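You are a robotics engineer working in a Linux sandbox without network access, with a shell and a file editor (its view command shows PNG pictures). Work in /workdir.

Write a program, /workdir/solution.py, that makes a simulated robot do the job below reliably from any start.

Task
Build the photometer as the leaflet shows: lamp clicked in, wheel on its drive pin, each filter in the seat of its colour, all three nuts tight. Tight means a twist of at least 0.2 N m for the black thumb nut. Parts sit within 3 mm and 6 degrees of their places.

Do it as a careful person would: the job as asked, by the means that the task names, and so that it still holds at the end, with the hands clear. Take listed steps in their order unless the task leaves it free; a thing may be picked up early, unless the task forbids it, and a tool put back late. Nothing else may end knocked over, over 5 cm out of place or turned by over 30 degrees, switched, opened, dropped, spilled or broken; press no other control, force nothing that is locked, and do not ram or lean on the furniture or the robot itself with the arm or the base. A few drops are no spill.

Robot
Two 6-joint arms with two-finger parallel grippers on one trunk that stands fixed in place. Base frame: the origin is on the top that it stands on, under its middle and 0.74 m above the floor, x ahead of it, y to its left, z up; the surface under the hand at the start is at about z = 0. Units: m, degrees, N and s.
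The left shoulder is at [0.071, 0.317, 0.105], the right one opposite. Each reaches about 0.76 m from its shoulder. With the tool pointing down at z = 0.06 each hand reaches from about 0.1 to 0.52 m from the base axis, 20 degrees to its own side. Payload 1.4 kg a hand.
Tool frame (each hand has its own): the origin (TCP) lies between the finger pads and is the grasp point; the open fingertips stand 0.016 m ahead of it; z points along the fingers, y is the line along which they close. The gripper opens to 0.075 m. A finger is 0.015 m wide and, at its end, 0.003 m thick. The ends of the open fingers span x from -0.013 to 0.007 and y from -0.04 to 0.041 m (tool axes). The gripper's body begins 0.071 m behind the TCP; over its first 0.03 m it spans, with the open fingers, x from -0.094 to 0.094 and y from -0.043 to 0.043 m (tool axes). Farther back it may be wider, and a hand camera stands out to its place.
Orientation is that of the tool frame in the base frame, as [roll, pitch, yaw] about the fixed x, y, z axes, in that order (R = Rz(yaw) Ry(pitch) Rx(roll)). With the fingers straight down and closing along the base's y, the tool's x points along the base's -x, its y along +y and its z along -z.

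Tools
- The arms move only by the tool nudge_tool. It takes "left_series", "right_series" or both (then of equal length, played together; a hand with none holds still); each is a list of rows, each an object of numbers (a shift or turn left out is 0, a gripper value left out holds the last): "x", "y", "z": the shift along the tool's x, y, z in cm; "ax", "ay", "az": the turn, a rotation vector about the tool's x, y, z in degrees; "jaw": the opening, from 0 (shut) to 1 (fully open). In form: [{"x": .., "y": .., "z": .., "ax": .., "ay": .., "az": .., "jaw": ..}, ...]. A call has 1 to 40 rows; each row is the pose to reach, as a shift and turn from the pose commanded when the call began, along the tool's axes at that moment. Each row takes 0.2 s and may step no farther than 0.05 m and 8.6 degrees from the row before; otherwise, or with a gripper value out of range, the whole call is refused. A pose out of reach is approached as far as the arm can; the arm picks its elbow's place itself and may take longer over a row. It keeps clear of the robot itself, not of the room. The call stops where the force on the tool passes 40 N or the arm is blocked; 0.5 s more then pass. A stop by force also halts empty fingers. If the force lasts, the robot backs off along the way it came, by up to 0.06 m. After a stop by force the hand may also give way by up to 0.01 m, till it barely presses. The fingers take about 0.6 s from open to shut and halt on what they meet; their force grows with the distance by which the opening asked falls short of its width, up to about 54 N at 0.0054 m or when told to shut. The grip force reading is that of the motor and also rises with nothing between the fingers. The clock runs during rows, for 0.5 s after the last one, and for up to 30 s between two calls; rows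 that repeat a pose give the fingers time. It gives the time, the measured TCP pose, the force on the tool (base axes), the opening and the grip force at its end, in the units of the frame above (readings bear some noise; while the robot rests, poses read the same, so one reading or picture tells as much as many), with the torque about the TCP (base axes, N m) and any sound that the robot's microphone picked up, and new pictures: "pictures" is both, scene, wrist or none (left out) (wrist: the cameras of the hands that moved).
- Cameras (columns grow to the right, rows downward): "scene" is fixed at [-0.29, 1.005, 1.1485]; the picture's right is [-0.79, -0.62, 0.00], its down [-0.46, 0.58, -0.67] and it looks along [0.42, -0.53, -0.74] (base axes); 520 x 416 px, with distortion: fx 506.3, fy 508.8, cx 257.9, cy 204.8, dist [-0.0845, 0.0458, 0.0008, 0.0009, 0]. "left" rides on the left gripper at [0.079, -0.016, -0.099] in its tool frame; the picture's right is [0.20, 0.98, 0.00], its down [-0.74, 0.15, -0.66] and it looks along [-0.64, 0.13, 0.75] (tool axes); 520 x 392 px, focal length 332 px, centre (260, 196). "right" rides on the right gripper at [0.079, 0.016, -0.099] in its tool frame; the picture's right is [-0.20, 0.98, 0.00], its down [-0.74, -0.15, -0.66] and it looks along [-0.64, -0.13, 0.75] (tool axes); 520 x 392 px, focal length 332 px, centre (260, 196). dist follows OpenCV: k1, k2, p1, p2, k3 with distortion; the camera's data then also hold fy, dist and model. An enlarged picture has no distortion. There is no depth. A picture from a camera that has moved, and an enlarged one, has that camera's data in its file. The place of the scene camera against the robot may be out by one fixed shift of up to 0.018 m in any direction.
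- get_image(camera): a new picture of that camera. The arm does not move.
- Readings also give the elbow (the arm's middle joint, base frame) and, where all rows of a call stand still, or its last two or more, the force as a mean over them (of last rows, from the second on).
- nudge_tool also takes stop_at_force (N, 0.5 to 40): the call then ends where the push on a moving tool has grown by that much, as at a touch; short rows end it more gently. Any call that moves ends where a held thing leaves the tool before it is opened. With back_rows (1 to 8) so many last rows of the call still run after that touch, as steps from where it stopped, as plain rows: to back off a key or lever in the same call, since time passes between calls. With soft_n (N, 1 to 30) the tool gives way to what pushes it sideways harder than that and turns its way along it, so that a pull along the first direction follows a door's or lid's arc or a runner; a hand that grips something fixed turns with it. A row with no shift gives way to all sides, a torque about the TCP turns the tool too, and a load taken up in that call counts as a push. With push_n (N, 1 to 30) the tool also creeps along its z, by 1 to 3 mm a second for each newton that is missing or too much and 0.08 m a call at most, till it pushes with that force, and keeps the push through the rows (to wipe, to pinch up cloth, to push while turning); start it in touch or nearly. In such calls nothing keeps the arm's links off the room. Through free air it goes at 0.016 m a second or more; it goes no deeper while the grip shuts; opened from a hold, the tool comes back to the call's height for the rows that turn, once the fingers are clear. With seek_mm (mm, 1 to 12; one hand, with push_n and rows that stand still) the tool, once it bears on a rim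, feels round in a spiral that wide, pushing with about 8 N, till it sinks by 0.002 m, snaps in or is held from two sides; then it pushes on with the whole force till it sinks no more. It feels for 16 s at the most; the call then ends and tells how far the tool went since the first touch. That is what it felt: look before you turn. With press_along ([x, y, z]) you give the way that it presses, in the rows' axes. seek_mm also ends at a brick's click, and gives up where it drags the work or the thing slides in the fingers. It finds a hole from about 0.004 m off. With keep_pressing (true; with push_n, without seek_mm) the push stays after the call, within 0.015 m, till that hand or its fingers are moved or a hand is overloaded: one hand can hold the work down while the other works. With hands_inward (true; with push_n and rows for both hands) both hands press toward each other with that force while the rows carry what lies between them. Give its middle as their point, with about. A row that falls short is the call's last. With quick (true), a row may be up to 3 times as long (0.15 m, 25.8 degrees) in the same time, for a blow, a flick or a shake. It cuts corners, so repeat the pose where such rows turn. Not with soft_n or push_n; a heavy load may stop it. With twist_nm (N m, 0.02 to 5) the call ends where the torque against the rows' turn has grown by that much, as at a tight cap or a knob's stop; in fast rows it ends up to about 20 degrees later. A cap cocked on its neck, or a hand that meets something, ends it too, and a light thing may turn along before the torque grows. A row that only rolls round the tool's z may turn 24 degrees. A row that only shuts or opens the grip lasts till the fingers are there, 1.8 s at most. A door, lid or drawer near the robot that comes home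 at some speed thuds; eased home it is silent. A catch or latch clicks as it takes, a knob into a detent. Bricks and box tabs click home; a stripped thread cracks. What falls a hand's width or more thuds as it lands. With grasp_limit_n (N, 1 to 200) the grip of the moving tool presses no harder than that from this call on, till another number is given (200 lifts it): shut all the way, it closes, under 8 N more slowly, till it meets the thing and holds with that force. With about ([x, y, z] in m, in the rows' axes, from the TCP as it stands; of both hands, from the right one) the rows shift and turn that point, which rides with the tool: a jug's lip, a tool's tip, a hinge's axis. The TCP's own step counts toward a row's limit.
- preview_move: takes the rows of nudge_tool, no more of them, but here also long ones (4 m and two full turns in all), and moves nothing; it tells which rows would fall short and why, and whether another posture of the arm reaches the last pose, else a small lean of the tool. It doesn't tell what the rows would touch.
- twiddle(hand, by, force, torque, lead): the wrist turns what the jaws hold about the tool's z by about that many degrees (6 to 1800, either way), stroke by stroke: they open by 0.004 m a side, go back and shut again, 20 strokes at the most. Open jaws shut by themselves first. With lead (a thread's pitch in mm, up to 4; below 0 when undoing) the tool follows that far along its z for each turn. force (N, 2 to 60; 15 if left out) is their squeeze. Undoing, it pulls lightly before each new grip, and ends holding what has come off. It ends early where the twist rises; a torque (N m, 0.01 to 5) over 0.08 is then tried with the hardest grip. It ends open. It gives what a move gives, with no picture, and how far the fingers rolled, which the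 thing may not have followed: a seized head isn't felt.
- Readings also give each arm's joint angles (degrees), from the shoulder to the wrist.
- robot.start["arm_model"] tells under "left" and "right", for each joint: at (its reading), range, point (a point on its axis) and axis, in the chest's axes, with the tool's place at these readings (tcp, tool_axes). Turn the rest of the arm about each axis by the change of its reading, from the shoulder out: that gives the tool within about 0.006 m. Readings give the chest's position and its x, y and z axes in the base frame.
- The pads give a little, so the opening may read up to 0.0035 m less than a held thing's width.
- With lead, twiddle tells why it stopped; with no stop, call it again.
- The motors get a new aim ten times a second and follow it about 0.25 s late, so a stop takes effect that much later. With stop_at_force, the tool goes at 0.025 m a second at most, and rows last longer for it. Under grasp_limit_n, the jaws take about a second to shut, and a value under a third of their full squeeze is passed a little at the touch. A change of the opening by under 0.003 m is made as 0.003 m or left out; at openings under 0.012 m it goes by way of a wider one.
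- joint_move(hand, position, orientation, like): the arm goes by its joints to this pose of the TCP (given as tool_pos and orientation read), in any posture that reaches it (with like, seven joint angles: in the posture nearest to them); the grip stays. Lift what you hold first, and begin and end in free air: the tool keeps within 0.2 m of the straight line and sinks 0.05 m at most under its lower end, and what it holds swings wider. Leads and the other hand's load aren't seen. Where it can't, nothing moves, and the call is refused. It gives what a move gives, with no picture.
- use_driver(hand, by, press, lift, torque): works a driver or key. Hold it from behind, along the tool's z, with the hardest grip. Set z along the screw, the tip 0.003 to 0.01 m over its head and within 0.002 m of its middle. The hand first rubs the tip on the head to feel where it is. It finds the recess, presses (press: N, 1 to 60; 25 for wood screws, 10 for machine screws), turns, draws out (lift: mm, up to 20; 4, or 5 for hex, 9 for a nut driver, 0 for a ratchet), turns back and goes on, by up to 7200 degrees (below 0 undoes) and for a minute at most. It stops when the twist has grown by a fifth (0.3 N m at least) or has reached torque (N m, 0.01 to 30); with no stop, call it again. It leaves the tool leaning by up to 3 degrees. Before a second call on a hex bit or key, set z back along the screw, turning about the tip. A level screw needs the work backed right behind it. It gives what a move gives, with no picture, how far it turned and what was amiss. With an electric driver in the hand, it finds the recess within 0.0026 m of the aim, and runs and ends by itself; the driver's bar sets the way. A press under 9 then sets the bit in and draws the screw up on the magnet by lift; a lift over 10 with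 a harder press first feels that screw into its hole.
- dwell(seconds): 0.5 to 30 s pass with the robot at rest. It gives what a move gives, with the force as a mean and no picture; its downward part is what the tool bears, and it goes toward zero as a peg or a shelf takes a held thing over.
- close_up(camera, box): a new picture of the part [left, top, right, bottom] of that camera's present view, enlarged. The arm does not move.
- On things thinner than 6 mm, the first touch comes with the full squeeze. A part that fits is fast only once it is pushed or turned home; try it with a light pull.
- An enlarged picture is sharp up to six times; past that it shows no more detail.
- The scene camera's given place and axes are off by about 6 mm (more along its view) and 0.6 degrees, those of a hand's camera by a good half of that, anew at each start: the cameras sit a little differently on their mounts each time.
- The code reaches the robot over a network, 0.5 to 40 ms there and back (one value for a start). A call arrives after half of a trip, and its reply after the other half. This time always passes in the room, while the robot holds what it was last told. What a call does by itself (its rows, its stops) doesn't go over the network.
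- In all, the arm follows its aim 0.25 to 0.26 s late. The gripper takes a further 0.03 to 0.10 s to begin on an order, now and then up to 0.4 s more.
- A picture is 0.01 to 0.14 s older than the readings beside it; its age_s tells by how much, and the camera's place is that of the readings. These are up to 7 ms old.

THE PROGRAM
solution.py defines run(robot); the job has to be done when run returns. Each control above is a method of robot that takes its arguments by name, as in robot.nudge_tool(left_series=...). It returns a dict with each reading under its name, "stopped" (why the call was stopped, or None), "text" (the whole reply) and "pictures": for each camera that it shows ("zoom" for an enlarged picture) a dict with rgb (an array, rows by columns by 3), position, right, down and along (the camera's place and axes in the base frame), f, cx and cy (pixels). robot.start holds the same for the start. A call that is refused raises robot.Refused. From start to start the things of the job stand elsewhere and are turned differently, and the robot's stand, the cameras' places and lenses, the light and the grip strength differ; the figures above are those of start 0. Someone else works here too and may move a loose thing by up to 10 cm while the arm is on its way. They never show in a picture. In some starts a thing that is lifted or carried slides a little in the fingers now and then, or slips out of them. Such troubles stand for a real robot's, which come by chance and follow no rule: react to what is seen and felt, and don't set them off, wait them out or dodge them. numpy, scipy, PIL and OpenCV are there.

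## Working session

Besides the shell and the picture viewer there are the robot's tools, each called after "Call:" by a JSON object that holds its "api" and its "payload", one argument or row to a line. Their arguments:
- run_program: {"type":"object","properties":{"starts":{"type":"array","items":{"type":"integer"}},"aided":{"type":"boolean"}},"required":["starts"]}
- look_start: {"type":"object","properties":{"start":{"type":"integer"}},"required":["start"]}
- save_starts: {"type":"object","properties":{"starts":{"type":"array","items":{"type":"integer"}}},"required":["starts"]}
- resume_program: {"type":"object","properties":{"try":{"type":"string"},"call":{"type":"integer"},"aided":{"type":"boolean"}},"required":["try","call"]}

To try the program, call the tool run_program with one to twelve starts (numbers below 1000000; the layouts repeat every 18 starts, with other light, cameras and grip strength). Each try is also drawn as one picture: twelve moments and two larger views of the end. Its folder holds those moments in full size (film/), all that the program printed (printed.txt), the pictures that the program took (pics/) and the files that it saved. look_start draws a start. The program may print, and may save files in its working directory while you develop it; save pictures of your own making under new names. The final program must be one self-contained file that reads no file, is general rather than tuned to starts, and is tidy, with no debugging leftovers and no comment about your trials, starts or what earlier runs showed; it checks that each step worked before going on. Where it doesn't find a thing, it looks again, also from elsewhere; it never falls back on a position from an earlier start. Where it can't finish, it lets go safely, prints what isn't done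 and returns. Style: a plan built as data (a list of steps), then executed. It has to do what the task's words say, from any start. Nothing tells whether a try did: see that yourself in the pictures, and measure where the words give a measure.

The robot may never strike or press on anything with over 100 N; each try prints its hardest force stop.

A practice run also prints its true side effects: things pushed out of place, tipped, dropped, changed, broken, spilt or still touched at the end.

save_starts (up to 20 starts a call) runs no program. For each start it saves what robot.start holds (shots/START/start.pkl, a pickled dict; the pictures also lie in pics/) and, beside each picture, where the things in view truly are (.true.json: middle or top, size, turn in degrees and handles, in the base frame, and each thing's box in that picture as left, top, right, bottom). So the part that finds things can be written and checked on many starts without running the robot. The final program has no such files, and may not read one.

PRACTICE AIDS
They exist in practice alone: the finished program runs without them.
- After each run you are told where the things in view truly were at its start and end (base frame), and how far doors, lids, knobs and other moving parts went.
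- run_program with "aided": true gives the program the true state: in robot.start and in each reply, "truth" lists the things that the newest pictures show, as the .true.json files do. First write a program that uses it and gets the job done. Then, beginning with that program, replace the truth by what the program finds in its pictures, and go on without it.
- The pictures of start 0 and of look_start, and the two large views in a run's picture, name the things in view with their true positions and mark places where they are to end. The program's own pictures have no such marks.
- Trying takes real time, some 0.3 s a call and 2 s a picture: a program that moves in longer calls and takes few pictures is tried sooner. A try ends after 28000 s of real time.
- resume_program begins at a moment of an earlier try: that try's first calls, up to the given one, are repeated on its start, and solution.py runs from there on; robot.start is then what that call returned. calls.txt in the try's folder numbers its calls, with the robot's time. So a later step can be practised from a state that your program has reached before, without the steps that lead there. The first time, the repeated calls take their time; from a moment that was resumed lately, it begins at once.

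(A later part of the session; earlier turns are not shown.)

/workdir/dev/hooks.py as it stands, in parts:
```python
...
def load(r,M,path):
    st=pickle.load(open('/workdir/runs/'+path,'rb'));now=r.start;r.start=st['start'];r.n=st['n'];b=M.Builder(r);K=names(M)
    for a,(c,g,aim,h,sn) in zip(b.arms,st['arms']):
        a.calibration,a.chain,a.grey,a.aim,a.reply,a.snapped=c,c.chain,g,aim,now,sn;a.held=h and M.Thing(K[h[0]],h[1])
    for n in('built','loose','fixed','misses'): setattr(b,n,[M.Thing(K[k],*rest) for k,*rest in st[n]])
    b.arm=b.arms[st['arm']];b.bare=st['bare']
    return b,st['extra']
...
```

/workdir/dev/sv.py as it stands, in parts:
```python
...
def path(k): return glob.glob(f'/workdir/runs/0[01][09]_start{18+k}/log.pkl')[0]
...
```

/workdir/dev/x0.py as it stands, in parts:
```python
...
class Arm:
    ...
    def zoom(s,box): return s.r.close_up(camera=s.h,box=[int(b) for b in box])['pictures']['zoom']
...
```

View /workdir/v/a.png

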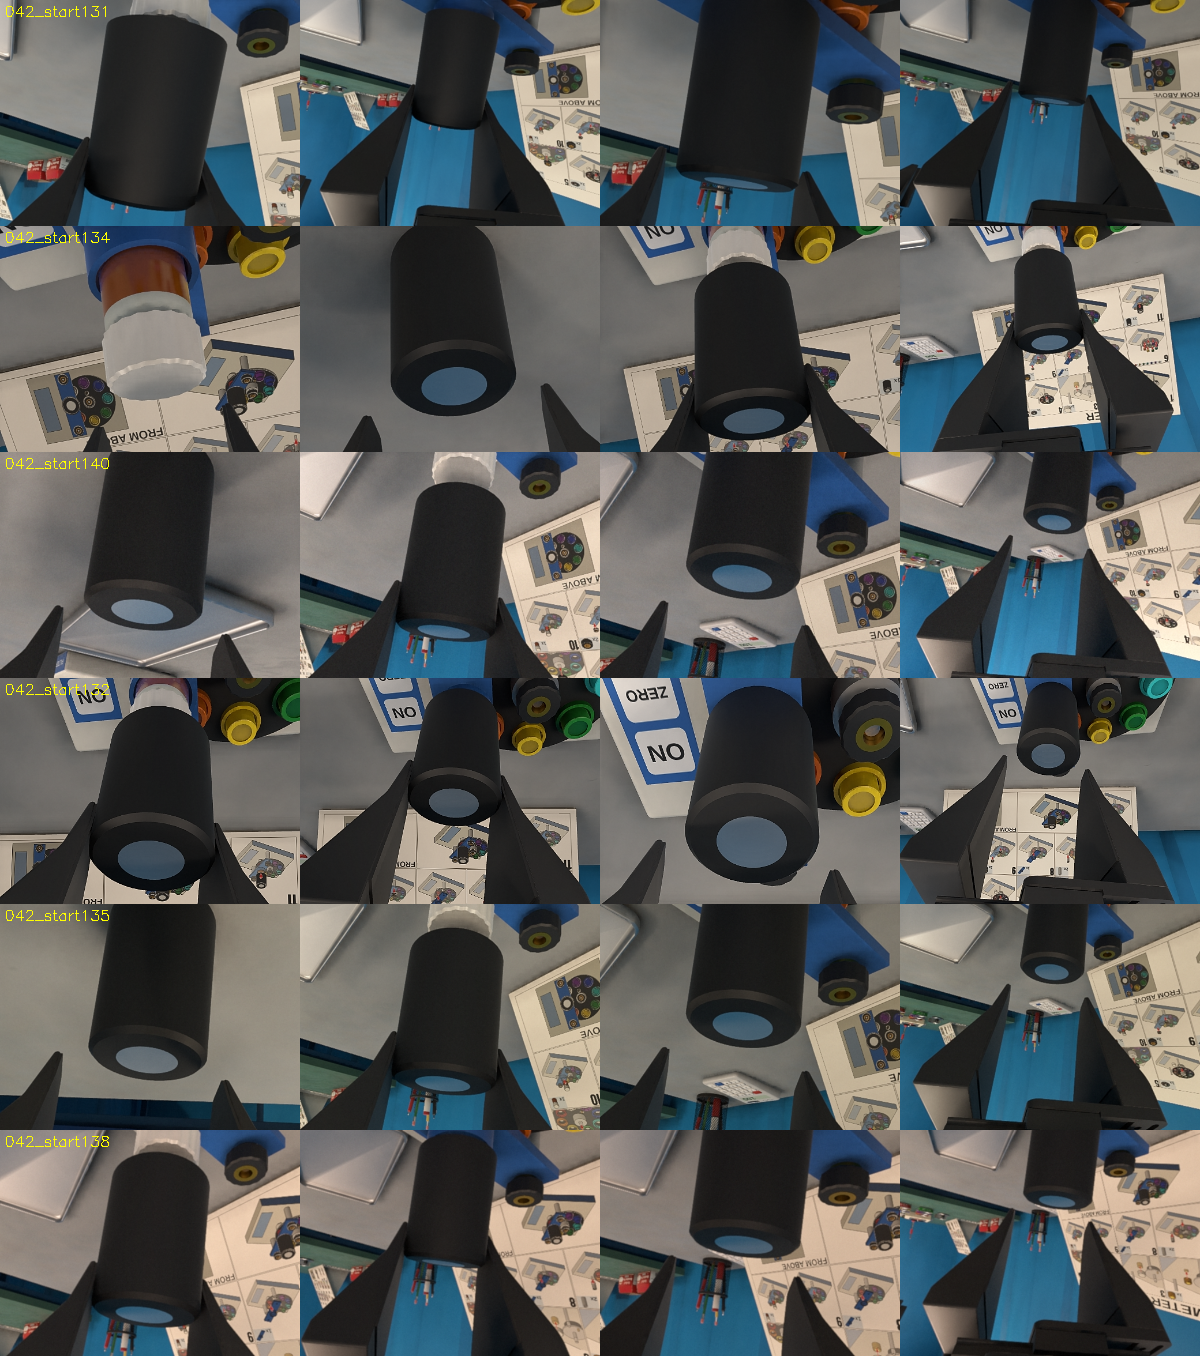

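Call:
{"api": "run_program", "payload": {
  "starts": [127,128,133,136,139,143]
}}

```text
start 127: the program ran to its end; ended at 1360 s after 825 calls; force stops 0; side effects: none; picture: runs/043_start127/film.png
truly, at the start (base frame, m): white lamp diffuser middle [0.241, -0.338, 0.011], turned -57.0 degrees; filter wheel middle [0.438, 0.147, 0.01], turned -33.0 degrees; red colour filter middle [0.289, 0.119, 0.012], turned -91.0 degrees; orange colour filter middle [0.238, 0.17, 0.012], turned -91.0 degrees; green colour filter middle [0.236, 0.07, 0.012], turned -91.0 degrees; teal colour filter middle [0.239, 0.22, 0.012], turned -91.0 degrees; blue colour filter middle [0.287, 0.069, 0.012], turned -91.0 degrees; purple colour filter middle [0.237, 0.12, 0.012], turned -91.0 degrees; white colour filter middle [0.29, 0.169, 0.012], turned -91.0 degrees; spacer tube middle [0.269, -0.38, 0.028], turned -57.0 degrees; spacer tube middle [0.296, -0.422, 0.028], turned -57.0 degrees; blue vial bridge middle [0.421, -0.309, 0.012], turned -7.0 degrees; brown standard vial middle [0.486, -0.372, 0.027], turned -98.0 degrees; black sensor hood middle [0.136, 0.068, 0.031], turned -43.0 degrees; brass lamp plug middle [0.171, -0.324, 0.012], turned -57.0 degrees; black thumb nut middle [0.198, -0.366, 0.012], turned -57.0 degrees
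truly, at the end (base frame, m): filter wheel middle [0.335, -0.071, 0.066], turned -90.0 degrees; red colour filter middle [0.336, -0.118, 0.068], turned 29.0 degrees; orange colour filter middle [0.369, -0.104, 0.068], turned -11.0 degrees; yellow colour filter middle [0.383, -0.071, 0.068], turned -70.0 degrees; green colour filter middle [0.369, -0.037, 0.068], turned 90.0 degrees; teal colour filter middle [0.335, -0.023, 0.068], turned -20.0 degrees; blue colour filter middle [0.301, -0.037, 0.068], turned 59.0 degrees; purple colour filter middle [0.287, -0.07, 0.068], turned -172.0 degrees; white colour filter middle [0.302, -0.104, 0.068], turned -31.0 degrees; spacer tube middle [0.269, -0.117, 0.056], turned -36.0 degrees; blue vial bridge middle [0.335, -0.118, 0.092], turned 89.0 degrees; brown standard vial middle [0.334, -0.118, 0.114], turned -58.0 degrees; black sensor hood middle [0.334, -0.118, 0.119], turned -94.0 degrees; black thumb nut middle [0.269, -0.118, 0.096], turned 33.0 degrees; black thumb nut middle [0.401, -0.118, 0.096], turned 17.0 degrees; black thumb nut middle [0.335, -0.07, 0.084], turned 163.0 degrees
The photometer is built.

start 128: the program ran to its end; ended at 1523 s after 903 calls; force stops 0; side effects: none; picture: runs/043_start128/film.png
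truly, at the start (base frame, m): white lamp diffuser middle [0.336, -0.205, 0.011], turned -123.0 degrees; filter wheel middle [0.448, 0.318, 0.01], turned 2.0 degrees; red colour filter middle [0.297, 0.276, 0.012], turned -94.0 degrees; orange colour filter middle [0.248, 0.329, 0.012], turned -94.0 degrees; yellow colour filter middle [0.303, 0.375, 0.012], turned -94.0 degrees; teal colour filter middle [0.252, 0.379, 0.012], turned -94.0 degrees; purple colour filter middle [0.245, 0.279, 0.012], turned -94.0 degrees; white colour filter middle [0.3, 0.326, 0.012], turned -94.0 degrees; spacer tube middle [0.309, -0.247, 0.028], turned -123.0 degrees; spacer tube middle [0.281, -0.289, 0.028], turned -123.0 degrees; blue vial bridge middle [0.221, -0.389, 0.012], turned 80.0 degrees; brown standard vial middle [0.477, -0.015, 0.027], turned -90.0 degrees; black sensor hood middle [0.161, 0.418, 0.031], turned 10.0 degrees; brass lamp plug middle [0.32, -0.135, 0.012], turned -123.0 degrees; black thumb nut middle [0.293, -0.177, 0.012], turned -123.0 degrees; black thumb nut middle [0.265, -0.219, 0.012], turned -123.0 degrees
truly, at the end (base frame, m): filter wheel middle [0.335, 0.08, 0.066], turned -92.0 degrees; orange colour filter middle [0.368, 0.045, 0.068], turned 32.0 degrees; yellow colour filter middle [0.383, 0.078, 0.068], turned -56.0 degrees; green colour filter middle [0.37, 0.113, 0.068], turned 114.0 degrees; blue vial bridge middle [0.336, 0.032, 0.092], turned 89.0 degrees; black sensor hood middle [0.335, 0.033, 0.119], turned -122.0 degrees; black thumb nut middle [0.335, 0.08, 0.084], turned -74.0 degrees; black thumb nut middle [0.401, 0.032, 0.096], turned -162.0 degrees; steel parts tray middle [0.273, 0.302, 0.006], turned -94.0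 degrees; steel parts tray middle [0.301, -0.212, 0.006], turned -123.0 degrees
Trying again: the fingers do not hold the thumb nut.
Trying again: the fingers do not hold the thumb nut.
The photometer is built.

start 133: the program ran to its end; ended at 1533 s after 917 calls; force stops 0; side effects: none; picture: runs/043_start133/film.png
truly, at the start (base frame, m): white lamp diffuser middle [0.281, -0.233, 0.011], turned -67.0 degrees; filter wheel middle [0.419, 0.363, 0.01], turned -79.0 degrees; red colour filter middle [0.224, 0.236, 0.012], turned -100.0 degrees; orange colour filter middle [0.181, 0.294, 0.012], turned -100.0 degrees; yellow colour filter middle [0.241, 0.334, 0.012], turned -100.0 degrees; green colour filter middle [0.164, 0.195, 0.012], turned -100.0 degrees; teal colour filter middle [0.19, 0.343, 0.012], turned -100.0 degrees; blue colour filter middle [0.216, 0.186, 0.012], turned -100.0 degrees; purple colour filter middle [0.173, 0.244, 0.012], turned -100.0 degrees; white colour filter middle [0.232, 0.285, 0.012], turned -100.0 degrees; spacer tube middle [0.3, -0.279, 0.028], turned -67.0 degrees; spacer tube middle [0.32, -0.325, 0.028], turned -67.0 degrees; blue vial bridge middle [0.439, 0.014, 0.012], turned 23.0 degrees; brown standard vial middle [0.404, -0.113, 0.027], turned -6.0 degrees; black sensor hood middle [0.162, 0.438, 0.031], turned 1.0 degrees; brass lamp plug middle [0.213, -0.207, 0.012], turned -67.0 degrees
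truly, at the end (base frame, m): filter wheel middle [0.285, 0.03, 0.066], turned -89.0 degrees; orange colour filter middle [0.32, -0.003, 0.068], turned 22.0 degrees; yellow colour filter middle [0.333, 0.031, 0.068], turned -119.0 degrees; green colour filter middle [0.318, 0.064, 0.068], turned 111.0 degrees; teal colour filter middle [0.284, 0.078, 0.068], turned -18.0 degrees; blue colour filter middle [0.251, 0.063, 0.068], turned -118.0 degrees; purple colour filter middle [0.237, 0.029, 0.068], turned 62.0 degrees; spacer tube middle [0.352, -0.017, 0.056], turned 100.0 degrees; blue vial bridge middle [0.286, -0.017, 0.092], turned 90.0 degrees; black sensor hood middle [0.286, -0.016, 0.119], turned -139.0 degrees; black thumb nut middle [0.285, 0.03, 0.084], turned -125.0 degrees; black thumb nut middle [0.219, -0.018, 0.096], turned -18.0 degrees; black thumb nut middle [0.351, -0.018, 0.096], turned -86.0 degrees; steel parts tray middle [0.267, -0.266, 0.006], turned -67.0 degrees; steel parts tray middle [0.203, 0.265, 0.006], turned -100.0 degrees; pencil middle [0.648, -0.594, 0.089], turned -29.0 degrees
Trying again: the wheel is not where it was.
Trying again: the teal filter is not where it was.
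The photometer is built.

start 136: the program ran to its end; ended at 1724 s after 1080 calls; force stops 0; side effects: none; picture: runs/043_start136/film.png
truly, at the start (base frame, m): white lamp diffuser middle [0.308, -0.434, 0.011], turned -67.0 degrees; filter wheel middle [0.422, 0.063, 0.01], turned -70.0 degrees; red colour filter middle [0.171, -0.061, 0.012], turned -97.0 degrees; orange colour filter middle [0.125, -0.006, 0.012], turned -97.0 degrees; yellow colour filter middle [0.183, 0.038, 0.012], turned -97.0 degrees; green colour filter middle [0.114, -0.105, 0.012], turned -97.0 degrees; teal colour filter middle [0.131, 0.044, 0.012], turned -97.0 degrees; blue colour filter middle [0.165, -0.111, 0.012], turned -97.0 degrees; purple colour filter middle [0.12, -0.056, 0.012], turned -97.0 degrees; white colour filter middle [0.177, -0.012, 0.012], turned -97.0 degrees; spacer tube middle [0.327, -0.48, 0.028], turned -67.0 degrees; spacer tube middle [0.347, -0.526, 0.028], turned -67.0 degrees; blue vial bridge middle [0.477, -0.443, 0.012], turned 24.0 degrees; brown standard vial middle [0.044, -0.457, 0.027], turned 15.0 degrees; brass lamp plug middle [0.24, -0.409, 0.012], turned -67.0 degrees; black thumb nut middle [0.26, -0.455, 0.012], turned -67.0 degrees
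truly, at the end (base frame, m): filter wheel middle [0.335, -0.17, 0.066], turned -87.0 degrees; orange colour filter middle [0.371, -0.203, 0.068], turned -43.0 degrees; yellow colour filter middle [0.383, -0.168, 0.068], turned -94.0 degrees; green colour filter middle [0.367, -0.135, 0.068], turned -83.0 degrees; teal colour filter middle [0.333, -0.123, 0.068], turned -93.0 degrees; blue colour filter middle [0.3, -0.138, 0.068], turned -113.0 degrees; purple colour filter middle [0.288, -0.172, 0.068], turned -63.0 degrees; white colour filter middle [0.303, -0.206, 0.068], turned -93.0 degrees; spacer tube middle [0.27, -0.219, 0.056], turned -56.0 degrees; spacer tube middle [0.402, -0.219, 0.056], turned -27.0 degrees; blue vial bridge middle [0.336, -0.219, 0.092], turned 90.0 degrees; black sensor hood middle [0.337, -0.219, 0.119], turned 84.0 degrees; black thumb nut middle [0.335, -0.17, 0.084], turned -45.0 degrees; black thumb nut middle [0.269, -0.219, 0.096], turned -27.0 degrees; black thumb nut middle [0.401, -0.218, 0.096], turned -13.0 degrees; steel parts tray middle [0.294, -0.467, 0.006], turned -67.0 degrees
The photometer is built.

start 139: the program ran to its end; ended at 1527 s after 885 calls; force stops 0; side effects: none; picture: runs/043_start139/film.png
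truly, at the start (base frame, m): white lamp diffuser middle [0.206, 0.059, 0.011], turned -66.0 degrees; filter wheel middle [0.475, 0.738, 0.01], turned 97.0 degrees; red colour filter middle [0.323, 0.569, 0.012], turned -86.0 degrees; orange colour filter middle [0.268, 0.616, 0.012], turned -86.0 degrees; yellow colour filter middle [0.317, 0.669, 0.012], turned -86.0 degrees; green colour filter middle [0.274, 0.516, 0.012], turned -86.0 degrees; teal colour filter middle [0.265, 0.666, 0.012], turned -86.0 degrees; blue colour filter middle [0.326, 0.519, 0.012], turned -86.0 degrees; purple colour filter middle [0.271, 0.566, 0.012], turned -86.0 degrees; white colour filter middle [0.32, 0.619, 0.012], turned -86.0 degrees; spacer tube middle [0.227, 0.013, 0.028], turned -66.0 degrees; spacer tube middle [0.247, -0.032, 0.028], turned -66.0 degrees; blue vial bridge middle [0.49, 0.183, 0.012], turned -177.0 degrees; brown standard vial middle [0.516, -0.139, 0.027], turned 115.0 degrees; black sensor hood middle [0.124, 0.456, 0.031], turned 146.0 degrees; brass lamp plug middle [0.138, 0.083, 0.012], turned -66.0 degrees
truly, at the end (base frame, m): filter wheel middle [0.335, 0.33, 0.066], turned -88.0 degrees; yellow colour filter middle [0.382, 0.331, 0.068], turned -90.0 degrees; green colour filter middle [0.367, 0.364, 0.068], turned 81.0 degrees; teal colour filter middle [0.334, 0.378, 0.068], turned -110.0 degrees; blue colour filter middle [0.3, 0.363, 0.068], turned -79.0 degrees; purple colour filter middle [0.286, 0.328, 0.068], turned -50.0 degrees; blue vial bridge middle [0.336, 0.281, 0.092], turned 90.0 degrees; black sensor hood middle [0.336, 0.281, 0.119], turned 46.0 degrees; black thumb nut middle [0.335, 0.33, 0.084], turned 25.0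 degrees; black thumb nut middle [0.269, 0.282, 0.096], turned -17.0 degrees; black thumb nut middle [0.401, 0.282, 0.096], turned -15.0 degrees; steel parts tray middle [0.284, 0.586, 0.006], turned -81.0 degrees; photometer base middle [0.335, 0.3, 0.05], turned -90.0 degrees
Trying again: the purple filter is not where it was.
The photometer is built.

start 143: the program ran to its end; ended at 1380 s after 844 calls; force stops 0; side effects: none; picture: runs/043_start143/film.png
truly, at the start (base frame, m): white lamp diffuser middle [0.311, -0.064, 0.011], turned -90.0 degrees; filter wheel middle [0.403, 0.46, 0.01], turned -26.0 degrees; red colour filter middle [0.256, 0.449, 0.012], turned -86.0 degrees; orange colour filter middle [0.201, 0.495, 0.012], turned -86.0 degrees; yellow colour filter middle [0.249, 0.549, 0.012], turned -86.0 degrees; green colour filter middle [0.208, 0.396, 0.012], turned -86.0 degrees; teal colour filter middle [0.197, 0.545, 0.012], turned -86.0 degrees; blue colour filter middle [0.259, 0.399, 0.012], turned -86.0 degrees; purple colour filter middle [0.204, 0.445, 0.012], turned -86.0 degrees; white colour filter middle [0.252, 0.499, 0.012], turned -86.0 degrees; spacer tube middle [0.311, -0.114, 0.028], turned -90.0 degrees; spacer tube middle [0.311, -0.164, 0.028], turned -90.0 degrees; blue vial bridge middle [0.109, 0.031, 0.012], turned 170.0 degrees; brown standard vial middle [0.466, 0.078, 0.027], turned -112.0 degrees; black sensor hood middle [0.317, 0.682, 0.031], turned -129.0 degrees; brass lamp plug middle [0.259, -0.014, 0.012], turned -90.0 degrees
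truly, at the end (base frame, m): filter wheel middle [0.335, 0.229, 0.066], turned -93.0 degrees; yellow colour filter middle [0.382, 0.227, 0.068], turned -98.0 degrees; green colour filter middle [0.37, 0.261, 0.068], turned 82.0 degrees; teal colour filter middle [0.337, 0.277, 0.068], turned -159.0 degrees; blue colour filter middle [0.302, 0.265, 0.068], turned -79.0 degrees; purple colour filter middle [0.286, 0.231, 0.068], turned -59.0 degrees; spacer tube middle [0.401, 0.182, 0.056], turned -30.0 degrees; spacer tube middle [0.269, 0.182, 0.056], turned -12.0 degrees; blue vial bridge middle [0.334, 0.183, 0.092], turned -90.0 degrees; black sensor hood middle [0.333, 0.183, 0.119], turned 151.0 degrees; black thumb nut middle [0.335, 0.23, 0.084], turned 10.0 degrees; black thumb nut middle [0.401, 0.182, 0.096], turned -41.0 degrees; black thumb nut middle [0.269, 0.182, 0.096], turned -38.0 degrees; steel parts tray middle [0.228, 0.472, 0.006], turned -86.0 degrees; photometer base middle [0.335, 0.2, 0.05], turned -90.0 degrees
The photometer is built.
```

```bash
cd /workdir/runs; cat > /workdir/dev/endm.py <<'E'
import sys,glob,cv2,numpy as np,os
rows=[]
num=lambda p:int(os.path.basename(p).split('_')[0])
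for d in sys.argv[1:]:
    P=sorted((p for p in glob.glob(f'/workdir/runs/{d}/pics/*.png') if 'scene' not in p),key=num)
    Z=[p for p in P if 'zoom' in p];W=[p for p in P if 'zoom' not in p]
    ims=[cv2.resize(cv2.imread(p),(300,226)) for p in (Z[-8],Z[-4],Z[-1],W[-1])]
    cv2.putText(ims[0],d,(4,16),0,.5,(0,255,255),1);rows.append(np.hstack(ims))
cv2.imwrite('/workdir/v/a.png',np.vstack(rows))
E
python /workdir/dev/endm.py 043_start127 043_start128 043_start133 043_start136 043_start139 043_start143; cat 043_start128/printed.txt; ls 043_start128/film
```

```text
Trying again: the fingers do not hold the thumb nut.
Trying again: the fingers do not hold the thumb nut.
The photometer is built.
00_0s.png
01_42s.png
02_88s.png
03_134s.png
04_233s.png
05_334s.png
06_542s.png
07_741s.png
08_971s.png
09_1138s.png
10_1330s.png
11_1523s.png
```

View /workdir/v/a.png

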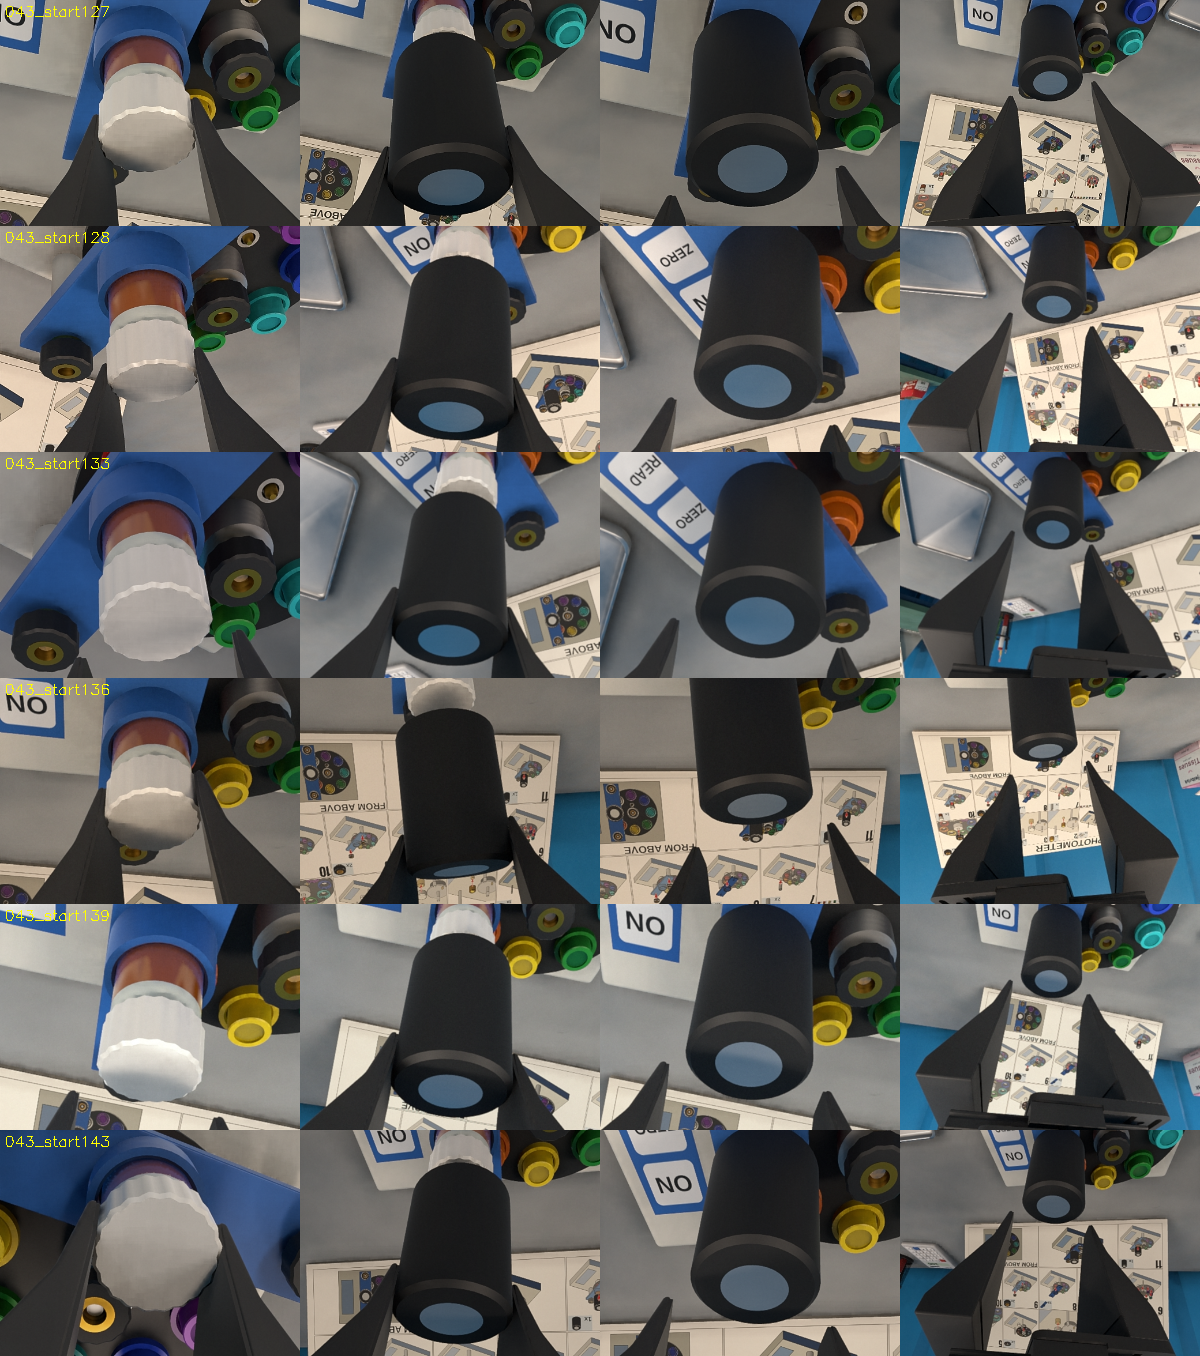

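View /workdir/runs/043_start128/film.png

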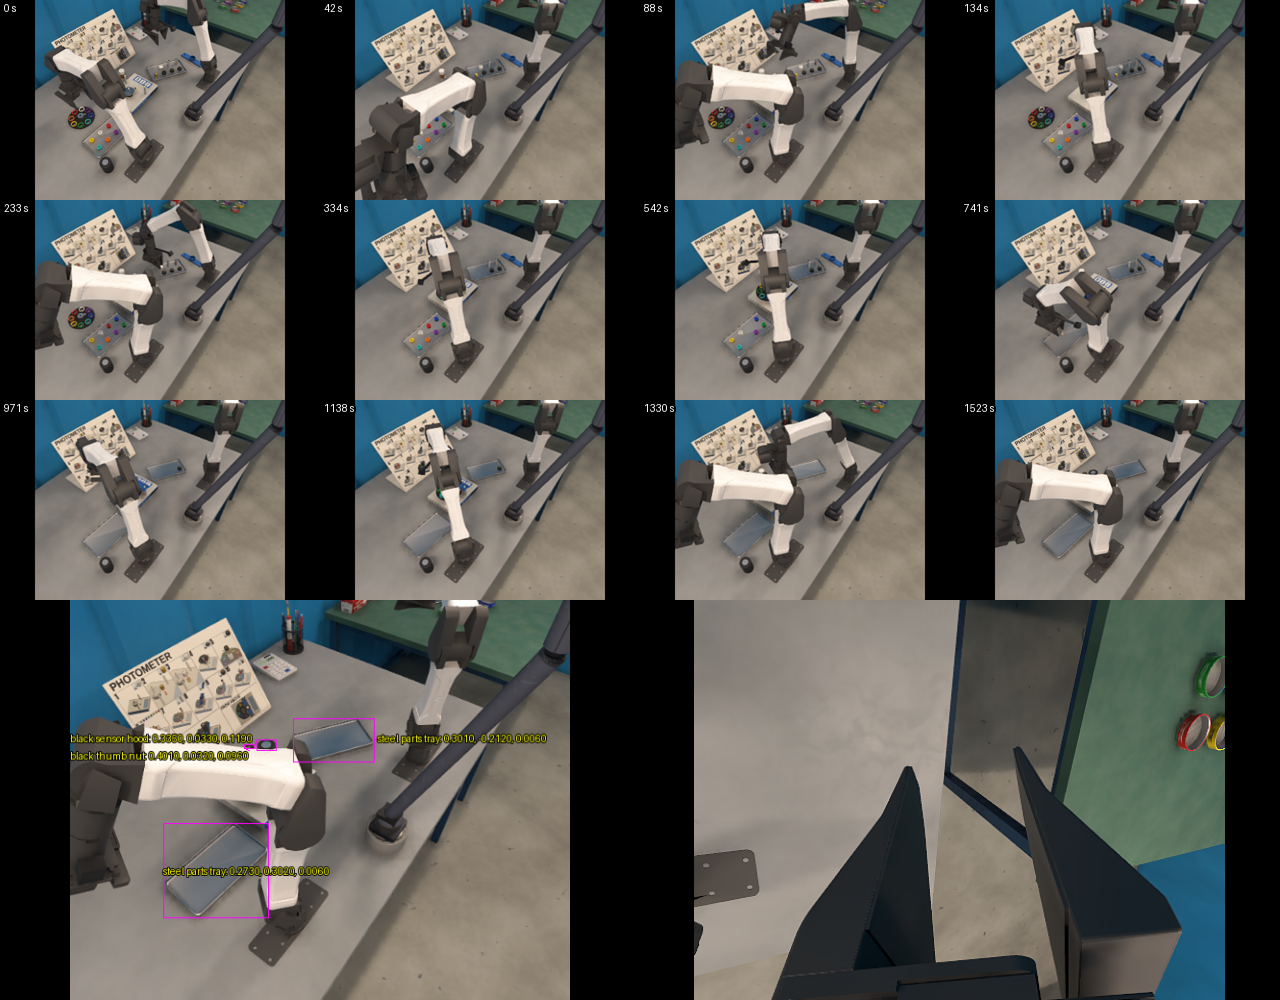

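```bash
cd /workdir/runs/043_start128; python - <<'E'
import glob,os,json,cv2,numpy as np
num=lambda p:int(os.path.basename(p).split('_')[0])
Z=sorted(glob.glob('pics/*zoom.png'),key=num)
print(len(Z),json.load(open(Z[5][:-4]+'.json')).keys())
calls=[l.split() for l in open('calls.txt')]
print(len(calls),calls[-1],num(Z[-1]))
sel=Z[-52:-4]
ims=[]
for p in sel:
    im=cv2.resize(cv2.imread(p),(160,120));j=json.load(open(p[:-4]+'.json'))
    cv2.putText(im,f"{num(p)} {j['position'][0]*1000:.0f},{j['position'][1]*1000:.0f}",(2,12),0,.4,(0,255,255),1);ims.append(im)
cv2.imwrite('/workdir/v/a.png',np.vstack([np.hstack(ims[i:i+8]) for i in range(0,48,8)]))
E
```

```text
149 dict_keys(['position', 'right', 'down', 'along', 'f', 'cx', 'cy', 'age_s'])
903 ['903', '1523.3', 's', 'nudge_tool'] 959
```

View /workdir/v/a.png

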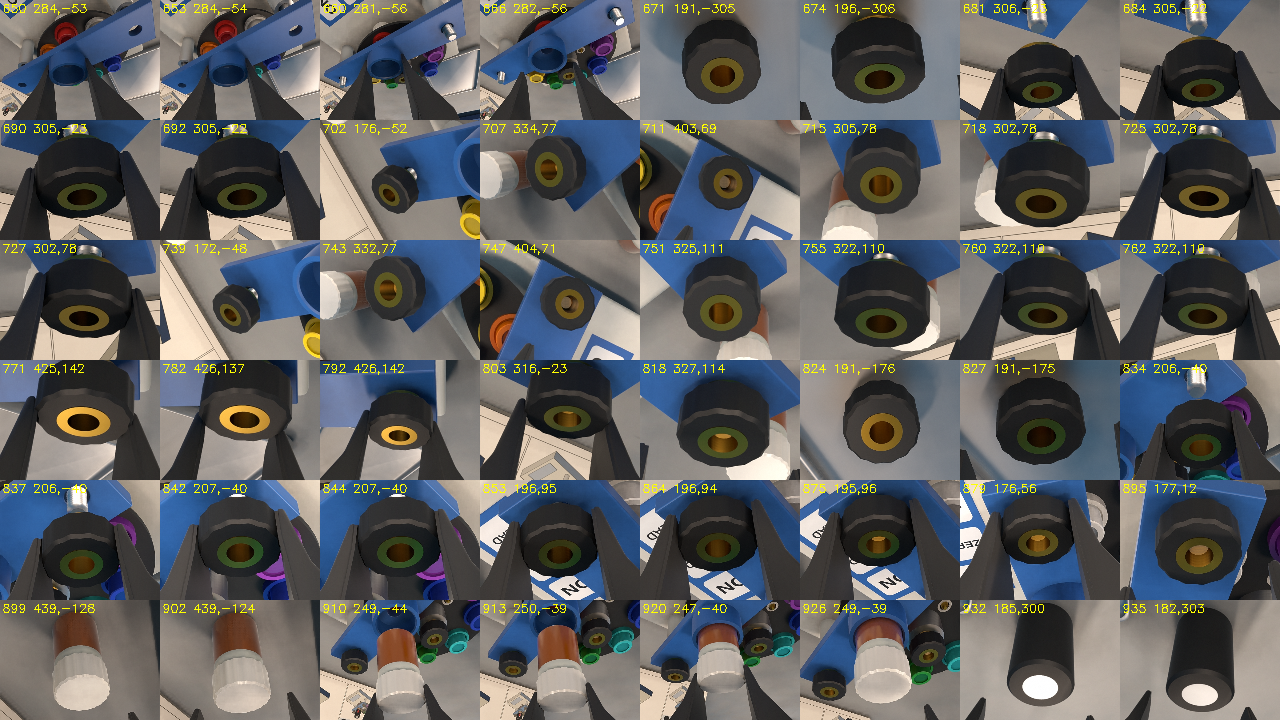

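Call:
{"api": "run_program", "payload": {
  "starts": [144,147,148,155,159,160]
}}

```text
start 144: the program ran to its end; ended at 1540 s after 919 calls; force stops 0; side effects: none; picture: runs/044_start144/film.png
truly, at the start (base frame, m): white lamp diffuser middle [0.372, -0.059, 0.011], turned -126.0 degrees; filter wheel middle [0.441, 0.468, 0.01], turned -36.0 degrees; red colour filter middle [0.238, 0.467, 0.012], turned -74.0 degrees; orange colour filter middle [0.174, 0.5, 0.012], turned -74.0 degrees; yellow colour filter middle [0.21, 0.563, 0.012], turned -74.0 degrees; green colour filter middle [0.202, 0.404, 0.012], turned -74.0 degrees; teal colour filter middle [0.16, 0.548, 0.012], turned -74.0 degrees; blue colour filter middle [0.252, 0.419, 0.012], turned -74.0 degrees; purple colour filter middle [0.188, 0.452, 0.012], turned -74.0 degrees; white colour filter middle [0.224, 0.515, 0.012], turned -74.0 degrees; spacer tube middle [0.343, -0.1, 0.028], turned -126.0 degrees; spacer tube middle [0.314, -0.14, 0.028], turned -126.0 degrees; blue vial bridge middle [0.463, -0.283, 0.012], turned 89.0 degrees; brown standard vial middle [0.5, -0.063, 0.027], turned -14.0 degrees; black sensor hood middle [0.361, 0.668, 0.031], turned 41.0 degrees; brass lamp plug middle [0.359, 0.012, 0.012], turned -126.0 degrees
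truly, at the end (base frame, m): filter wheel middle [0.334, 0.23, 0.066], turned -91.0 degrees; orange colour filter middle [0.367, 0.195, 0.068], turned 164.0 degrees; yellow colour filter middle [0.382, 0.229, 0.068], turned 174.0 degrees; green colour filter middle [0.369, 0.262, 0.068], turned 85.0 degrees; teal colour filter middle [0.335, 0.277, 0.068], turned -155.0 degrees; blue colour filter middle [0.302, 0.265, 0.068], turned -63.0 degrees; purple colour filter middle [0.286, 0.231, 0.068], turned -65.0 degrees; spacer tube middle [0.269, 0.182, 0.056], turned 26.0 degrees; blue vial bridge middle [0.335, 0.182, 0.092], turned 90.0 degrees; black sensor hood middle [0.334, 0.182, 0.119], turned -99.0 degrees; black thumb nut middle [0.335, 0.23, 0.084], turned -127.0 degrees; black thumb nut middle [0.401, 0.182, 0.096], turned 157.0 degrees; steel parts tray middle [0.206, 0.483, 0.006], turned -74.0 degrees; photometer base middle [0.335, 0.2, 0.05], turned -90.0 degrees
Trying again: the yellow filter is not where it was.
Trying again: the fingers do not get round the hood.
The photometer is built.

start 147: the program ran to its end; ended at 1572 s after 943 calls; force stops 0; side effects: none; picture: runs/044_start147/film.png
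truly, at the start (base frame, m): white lamp diffuser middle [0.191, -0.03, 0.011], turned -88.0 degrees; filter wheel middle [0.443, 0.45, 0.01], turned -35.0 degrees; red colour filter middle [0.287, 0.474, 0.012], turned -85.0 degrees; orange colour filter middle [0.231, 0.52, 0.012], turned -85.0 degrees; yellow colour filter middle [0.279, 0.574, 0.012], turned -85.0 degrees; green colour filter middle [0.239, 0.42, 0.012], turned -85.0 degrees; teal colour filter middle [0.227, 0.57, 0.012], turned -85.0 degrees; blue colour filter middle [0.291, 0.424, 0.012], turned -85.0 degrees; purple colour filter middle [0.235, 0.47, 0.012], turned -85.0 degrees; white colour filter middle [0.283, 0.524, 0.012], turned -85.0 degrees; spacer tube middle [0.193, -0.08, 0.028], turned -88.0 degrees; spacer tube middle [0.195, -0.13, 0.028], turned -88.0 degrees; blue vial bridge middle [0.541, -0.021, 0.012], turned 110.0 degrees; brown standard vial middle [0.407, -0.213, 0.027], turned -144.0 degrees; black sensor hood middle [0.49, 0.622, 0.031], turned -27.0 degrees; brass lamp plug middle [0.138, 0.018, 0.012], turned -88.0 degrees
truly, at the end (base frame, m): filter wheel middle [0.336, 0.229, 0.066], turned -89.0 degrees; red colour filter middle [0.337, 0.182, 0.068], turned 96.0 degrees; orange colour filter middle [0.37, 0.196, 0.068], turned 166.0 degrees; yellow colour filter middle [0.383, 0.23, 0.068], turned -95.0 degrees; green colour filter middle [0.368, 0.263, 0.068], turned 87.0 degrees; teal colour filter middle [0.334, 0.277, 0.068], turned -154.0 degrees; blue colour filter middle [0.301, 0.262, 0.068], turned -75.0 degrees; purple colour filter middle [0.288, 0.228, 0.068], turned -44.0 degrees; white colour filter middle [0.302, 0.195, 0.068],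 turned -64.0 degrees; spacer tube middle [0.27, 0.182, 0.056], turned -41.0 degrees; spacer tube middle [0.402, 0.18, 0.056], turned -29.0 degrees; blue vial bridge middle [0.335, 0.181, 0.092], turned 89.0 degrees; black sensor hood middle [0.334, 0.181, 0.119], turned -89.0 degrees; black thumb nut middle [0.336, 0.229, 0.084], turned 2.0 degrees; black thumb nut middle [0.27, 0.182, 0.096], turned -60.0 degrees; black thumb nut middle [0.402, 0.18, 0.096], turned -29.0 degrees
Trying again: the diffuser is not where it was.
Trying again: the thumb nut slipped out.
The photometer is built.

start 148: the program ran to its end; ended at 1443 s after 863 calls; force stops 0; side effects: none; picture: runs/044_start148/film.png
truly, at the start (base frame, m): white lamp diffuser middle [0.319, -0.253, 0.011], turned -86.0 degrees; filter wheel middle [0.46, 0.253, 0.01], turned -46.0 degrees; red colour filter middle [0.296, 0.24, 0.012], turned -90.0 degrees; orange colour filter middle [0.244, 0.29, 0.012], turned -90.0 degrees; yellow colour filter middle [0.296, 0.34, 0.012], turned -90.0 degrees; green colour filter middle [0.244, 0.19, 0.012], turned -90.0 degrees; teal colour filter middle [0.244, 0.34, 0.012], turned -90.0 degrees; blue colour filter middle [0.296, 0.19, 0.012], turned -90.0 degrees; purple colour filter middle [0.244, 0.24, 0.012], turned -90.0 degrees; white colour filter middle [0.296, 0.29, 0.012], turned -90.0 degrees; spacer tube middle [0.323, -0.303, 0.028], turned -86.0 degrees; spacer tube middle [0.326, -0.353, 0.028], turned -86.0 degrees; blue vial bridge middle [0.591, -0.277, 0.012], turned -49.0 degrees; brown standard vial middle [0.473, -0.198, 0.027], turned 120.0 degrees; black sensor hood middle [0.216, 0.435, 0.031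], turned -23.0 degrees; brass lamp plug middle [0.264, -0.207, 0.012], turned -86.0 degrees
truly, at the end (base frame, m): filter wheel middle [0.334, 0.03, 0.066], turned -89.0 degrees; red colour filter middle [0.335, -0.018, 0.068], turned -89.0 degrees; orange colour filter middle [0.369, -0.004, 0.068], turned -149.0 degrees; yellow colour filter middle [0.382, 0.03, 0.068], turned -88.0 degrees; green colour filter middle [0.368, 0.064, 0.068], turned 121.0 degrees; teal colour filter middle [0.334, 0.078, 0.068], turned -69.0 degrees; blue colour filter middle [0.3, 0.064, 0.068], turned 61.0 degrees; purple colour filter middle [0.286, 0.029, 0.068], turned -140.0 degrees; white colour filter middle [0.301, -0.005, 0.068], turned -48.0 degrees; spacer tube middle [0.27, -0.018, 0.056], turned -46.0 degrees; spacer tube middle [0.401, -0.017, 0.056], turned -46.0 degrees; blue vial bridge middle [0.334, -0.017, 0.092], turned 90.0 degrees; black sensor hood middle [0.334, -0.017, 0.119], turned -73.0 degrees; black thumb nut middle [0.335, 0.03, 0.084], turned -134.0 degrees; black thumb nut middle [0.269, -0.018, 0.096], turned -56.0 degrees; black thumb nut middle [0.401, -0.018, 0.096], turned 6.0 degrees
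The photometer is built.

start 155: the program ran to its end; ended at 1333 s after 810 calls; force stops 0; side effects: none; picture: runs/044_start155/film.png
truly, at the start (base frame, m): white lamp diffuser middle [0.162, 0.004, 0.011], turned -84.0 degrees; filter wheel middle [0.477, 0.452, 0.01], turned -175.0 degrees; red colour filter middle [0.247, 0.458, 0.012], turned -105.0 degrees; orange colour filter middle [0.21, 0.52, 0.012], turned -105.0 degrees; yellow colour filter middle [0.273, 0.555, 0.012], turned -105.0 degrees; green colour filter middle [0.184, 0.423, 0.012], turned -105.0 degrees; teal colour filter middle [0.222, 0.568, 0.012], turned -105.0 degrees; blue colour filter middle [0.235, 0.41, 0.012], turned -105.0 degrees; purple colour filter middle [0.197, 0.471, 0.012], turned -105.0 degrees; white colour filter middle [0.26, 0.507, 0.012], turned -105.0 degrees; spacer tube middle [0.167, -0.046, 0.028], turned -84.0 degrees; spacer tube middle [0.172, -0.095, 0.028], turned -84.0 degrees; blue vial bridge middle [0.433, -0.006, 0.012], turned 180.0 degrees; brown standard vial middle [0.545, -0.11, 0.027], turned 32.0 degrees; black sensor hood middle [0.478, 0.606, 0.031], turned -129.0 degrees; brass lamp plug middle [0.105, 0.049, 0.012], turned -84.0 degrees
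truly, at the end (base frame, m): white lamp diffuser middle [0.335, 0.183, 0.044], turned 126.0 degrees; filter wheel middle [0.335, 0.23, 0.066], turned -91.0 degrees; yellow colour filter middle [0.383, 0.229, 0.068], turned -95.0 degrees; green colour filter middle [0.369, 0.263, 0.068], turned -7.0 degrees; teal colour filter middle [0.336, 0.277, 0.068], turned -175.0 degrees; blue colour filter middle [0.302, 0.265, 0.068], turned -105.0 degrees; purple colour filter middle [0.287, 0.231, 0.068], turned -65.0 degrees; spacer tube middle [0.268, 0.182, 0.056], turned 16.0 degrees; spacer tube middle [0.401, 0.182, 0.056], turned -32.0 degrees; blue vial bridge middle [0.334, 0.182, 0.092], turned 90.0 degrees; black sensor hood middle [0.334, 0.183, 0.119], turned 171.0 degrees; black thumb nut middle [0.269, 0.182, 0.096], turned 106.0 degrees; black thumb nut middle [0.401, 0.182, 0.096], turned -12.0 degrees; black thumb nut middle [0.335, 0.23, 0.084], turned 45.0 degrees; steel parts tray middle [0.228, 0.489, 0.006], turned -105.0 degrees; photometer base middle [0.335, 0.2, 0.05], turned -90.0 degrees
The photometer is built.

start 159: the program ran to its end; ended at 1430 s after 863 calls; force stops 0; side effects: none; picture: runs/044_start159/film.png
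truly, at the start (base frame, m): white lamp diffuser middle [0.324, -0.262, 0.011], turned -81.0 degrees; filter wheel middle [0.517, 0.367, 0.01], turned -78.0 degrees; red colour filter middle [0.319, 0.262, 0.012], turned -91.0 degrees; orange colour filter middle [0.268, 0.313, 0.012], turned -91.0 degrees; yellow colour filter middle [0.321, 0.362, 0.012], turned -91.0 degrees; green colour filter middle [0.265, 0.213, 0.012], turned -91.0 degrees; teal colour filter middle [0.269, 0.363, 0.012], turned -91.0 degrees; blue colour filter middle [0.317, 0.212, 0.012], turned -91.0 degrees; purple colour filter middle [0.267, 0.263, 0.012], turned -91.0 degrees; white colour filter middle [0.32, 0.312, 0.012], turned -91.0 degrees; spacer tube middle [0.332, -0.311, 0.028], turned -81.0 degrees; spacer tube middle [0.34, -0.361, 0.028], turned -81.0 degrees; blue vial bridge middle [0.484, -0.319, 0.012], turned 32.0 degrees; brown standard vial middle [0.183, -0.247, 0.027], turned -12.0 degrees; brass lamp plug middle [0.264, -0.221, 0.012], turned -81.0 degrees; black thumb nut middle [0.272, -0.27, 0.012], turned -81.0 degrees
truly, at the end (base frame, m): filter wheel middle [0.334, 0.03, 0.066], turned -91.0 degrees; orange colour filter middle [0.367, -0.004, 0.068], turned -163.0 degrees; yellow colour filter middle [0.382, 0.03, 0.068], turned -70.0 degrees; green colour filter middle [0.369, 0.063, 0.068], turned 119.0 degrees; teal colour filter middle [0.336, 0.078, 0.068], turned -122.0 degrees; blue colour filter middle [0.301, 0.065, 0.068], turned 48.0 degrees; purple colour filter middle [0.286, 0.031, 0.068], turned 140.0 degrees; white colour filter middle [0.3, -0.003, 0.068], turned -52.0 degrees; spacer tube middle [0.401, -0.017, 0.056],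 turned 79.0 degrees; spacer tube middle [0.269, -0.018, 0.056], turned -41.0 degrees; blue vial bridge middle [0.334, -0.017, 0.092], turned 90.0 degrees; black sensor hood middle [0.334, -0.017, 0.119], turned 33.0 degrees; black thumb nut middle [0.335, 0.03, 0.084], turned -141.0 degrees; black thumb nut middle [0.269, -0.018, 0.096], turned -42.0 degrees; black thumb nut middle [0.401, -0.018, 0.096], turned 20.0 degrees; steel parts tray middle [0.293, 0.287, 0.006], turned -91.0 degrees
Trying again: the purple filter is not where it was.
Trying again: the fingers do not get round the hood.
The photometer is built.

start 160: the program ran to its end; ended at 1317 s after 806 calls; force stops 0; side effects: none; picture: runs/044_start160/film.png
truly, at the start (base frame, m): white lamp diffuser middle [0.278, -0.026, 0.011], turned -86.0 degrees; filter wheel middle [0.431, 0.447, 0.01], turned 78.0 degrees; red colour filter middle [0.223, 0.424, 0.012], turned -94.0 degrees; yellow colour filter middle [0.23, 0.524, 0.012], turned -94.0 degrees; green colour filter middle [0.168, 0.378, 0.012], turned -94.0 degrees; blue colour filter middle [0.22, 0.374, 0.012], turned -94.0 degrees; purple colour filter middle [0.171, 0.428, 0.012], turned -94.0 degrees; white colour filter middle [0.226, 0.474, 0.012], turned -94.0 degrees; spacer tube middle [0.281, -0.076, 0.028], turned -86.0 degrees; spacer tube middle [0.284, -0.126, 0.028], turned -86.0 degrees; blue vial bridge middle [0.432, 0.001, 0.012], turned -98.0 degrees; brown standard vial middle [0.112, 0.02, 0.027], turned -168.0 degrees; black sensor hood middle [0.498, 0.247, 0.031], turned -3.0 degrees; brass lamp plug middle [0.223, 0.02, 0.012], turned -86.0 degrees; black thumb nut middle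 [0.226, -0.029, 0.012], turned -86.0 degrees; black thumb nut middle [0.229, -0.079, 0.012], turned -86.0 degrees
truly, at the end (base frame, m): filter wheel middle [0.334, 0.23, 0.066], turned -89.0 degrees; orange colour filter middle [0.368, 0.197, 0.068], turned 166.0 degrees; yellow colour filter middle [0.382, 0.231, 0.068], turned -94.0 degrees; green colour filter middle [0.368, 0.264, 0.068], turned -93.0 degrees; teal colour filter middle [0.333, 0.278, 0.068], turned -164.0 degrees; blue colour filter middle [0.3, 0.263, 0.068], turned -104.0 degrees; purple colour filter middle [0.286, 0.23, 0.068], turned -123.0 degrees; spacer tube middle [0.268, 0.183, 0.056], turned -18.0 degrees; blue vial bridge middle [0.336, 0.182, 0.092], turned -91.0 degrees; black sensor hood middle [0.335, 0.182, 0.119], turned -15.0 degrees; black thumb nut middle [0.335, 0.23, 0.084], turned 24.0 degrees; black thumb nut middle [0.269, 0.182, 0.096], turned -79.0 degrees; black thumb nut middle [0.401, 0.182, 0.096], turned -45.0 degrees; steel parts tray middle [0.199, 0.451, 0.006], turned -94.0 degrees; photometer base middle [0.335, 0.2, 0.05], turned -90.0 degrees
Trying again: the lamp plug is not where it was.
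The photometer is built.
```

```bash
cd /workdir/runs; cat > /workdir/dev/endv.py <<'E'
import sys,glob,cv2,numpy as np,os,json
Y=[200,-100,50,200,0,-100,250,0,-300,-100,-200,200,-100,300,-100,0,200,200]
num=lambda p:int(os.path.basename(p).split('_')[0])
def proj(j,P):
    d=np.array(P)/1000-j['position'];z=d@j['along'];return j['cx']+j['f']*(d@j['right'])/z,j['cy']+j['f']*(d@j['down'])/z,z
tiles=[]
for d in sorted(glob.glob('04[234]_start*')):
    s=int(d.split('start')[1]);L=s%18;bx,by=(285 if L in(6,7) else 335),Y[L]
    P=sorted((p for p in glob.glob(d+'/pics/*.png') if 'scene' not in p),key=num);Z=[p for p in P if 'zoom' in p]
    J={p:json.load(open(p[:-4]+'.json')) for p in P}
    def aimed(p,pt,tol=.3):
        j=J[p];u,v,z=proj(j,pt);return 0<z<.3 and abs(u-260)<520*tol and abs(v-196)<392*tol and j['f']>900
    def mid(p):
        im=cv2.imread(p);return cv2.cvtColor(cv2.blur(im,(5,5)),cv2.COLOR_BGR2HSV)[130:260,190:330].reshape(-1,3).astype(int)
    dif=[p for p in Z[:26] if aimed(p,(bx,by-18,44)) and (lambda h:((h[:,1]<50)&(h[:,2]>130)).mean()>.7)(mid(p))]
    red=[p for p in Z[:80] if aimed(p,(bx,by-18,68)) and (lambda h:(((h[:,0]<5)|(h[:,0]>174))&(h[:,1]>110)).mean()>.3)(mid(p))]
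    nut=[p for p in Z if aimed(p,(bx-66,by-18,96)) and (lambda h:(h[:,2]<90).mean()>.25)(mid(p))]
    ims=[cv2.resize(cv2.imread(x[-1]),(140,106)) if x else np.zeros((106,140,3),np.uint8) for x in(dif,red,nut)]
    cv2.putText(ims[0],str(s),(2,14),0,.5,(0,0,255),2);tiles.append(np.hstack(ims+[np.zeros((106,6,3),np.uint8)]))
cv2.imwrite('/workdir/v/b.png',np.vstack([np.hstack(tiles[i:i+3]) for i in range(0,18,3)]))
E
python /workdir/dev/endv.py; python /workdir/dev/endm.py 044_start144 044_start147 044_start148 044_start155 044_start159 044_start160; for d in 04[234]_start*; do cmp $d/solution.py ../solution.py; done; cmp ../solution.py ../dev/lib.py; grep -n -i "open(\|pickle\|import os\|sys\.\|truth\|debug" ../solution.py
```

```text
(no output)
```

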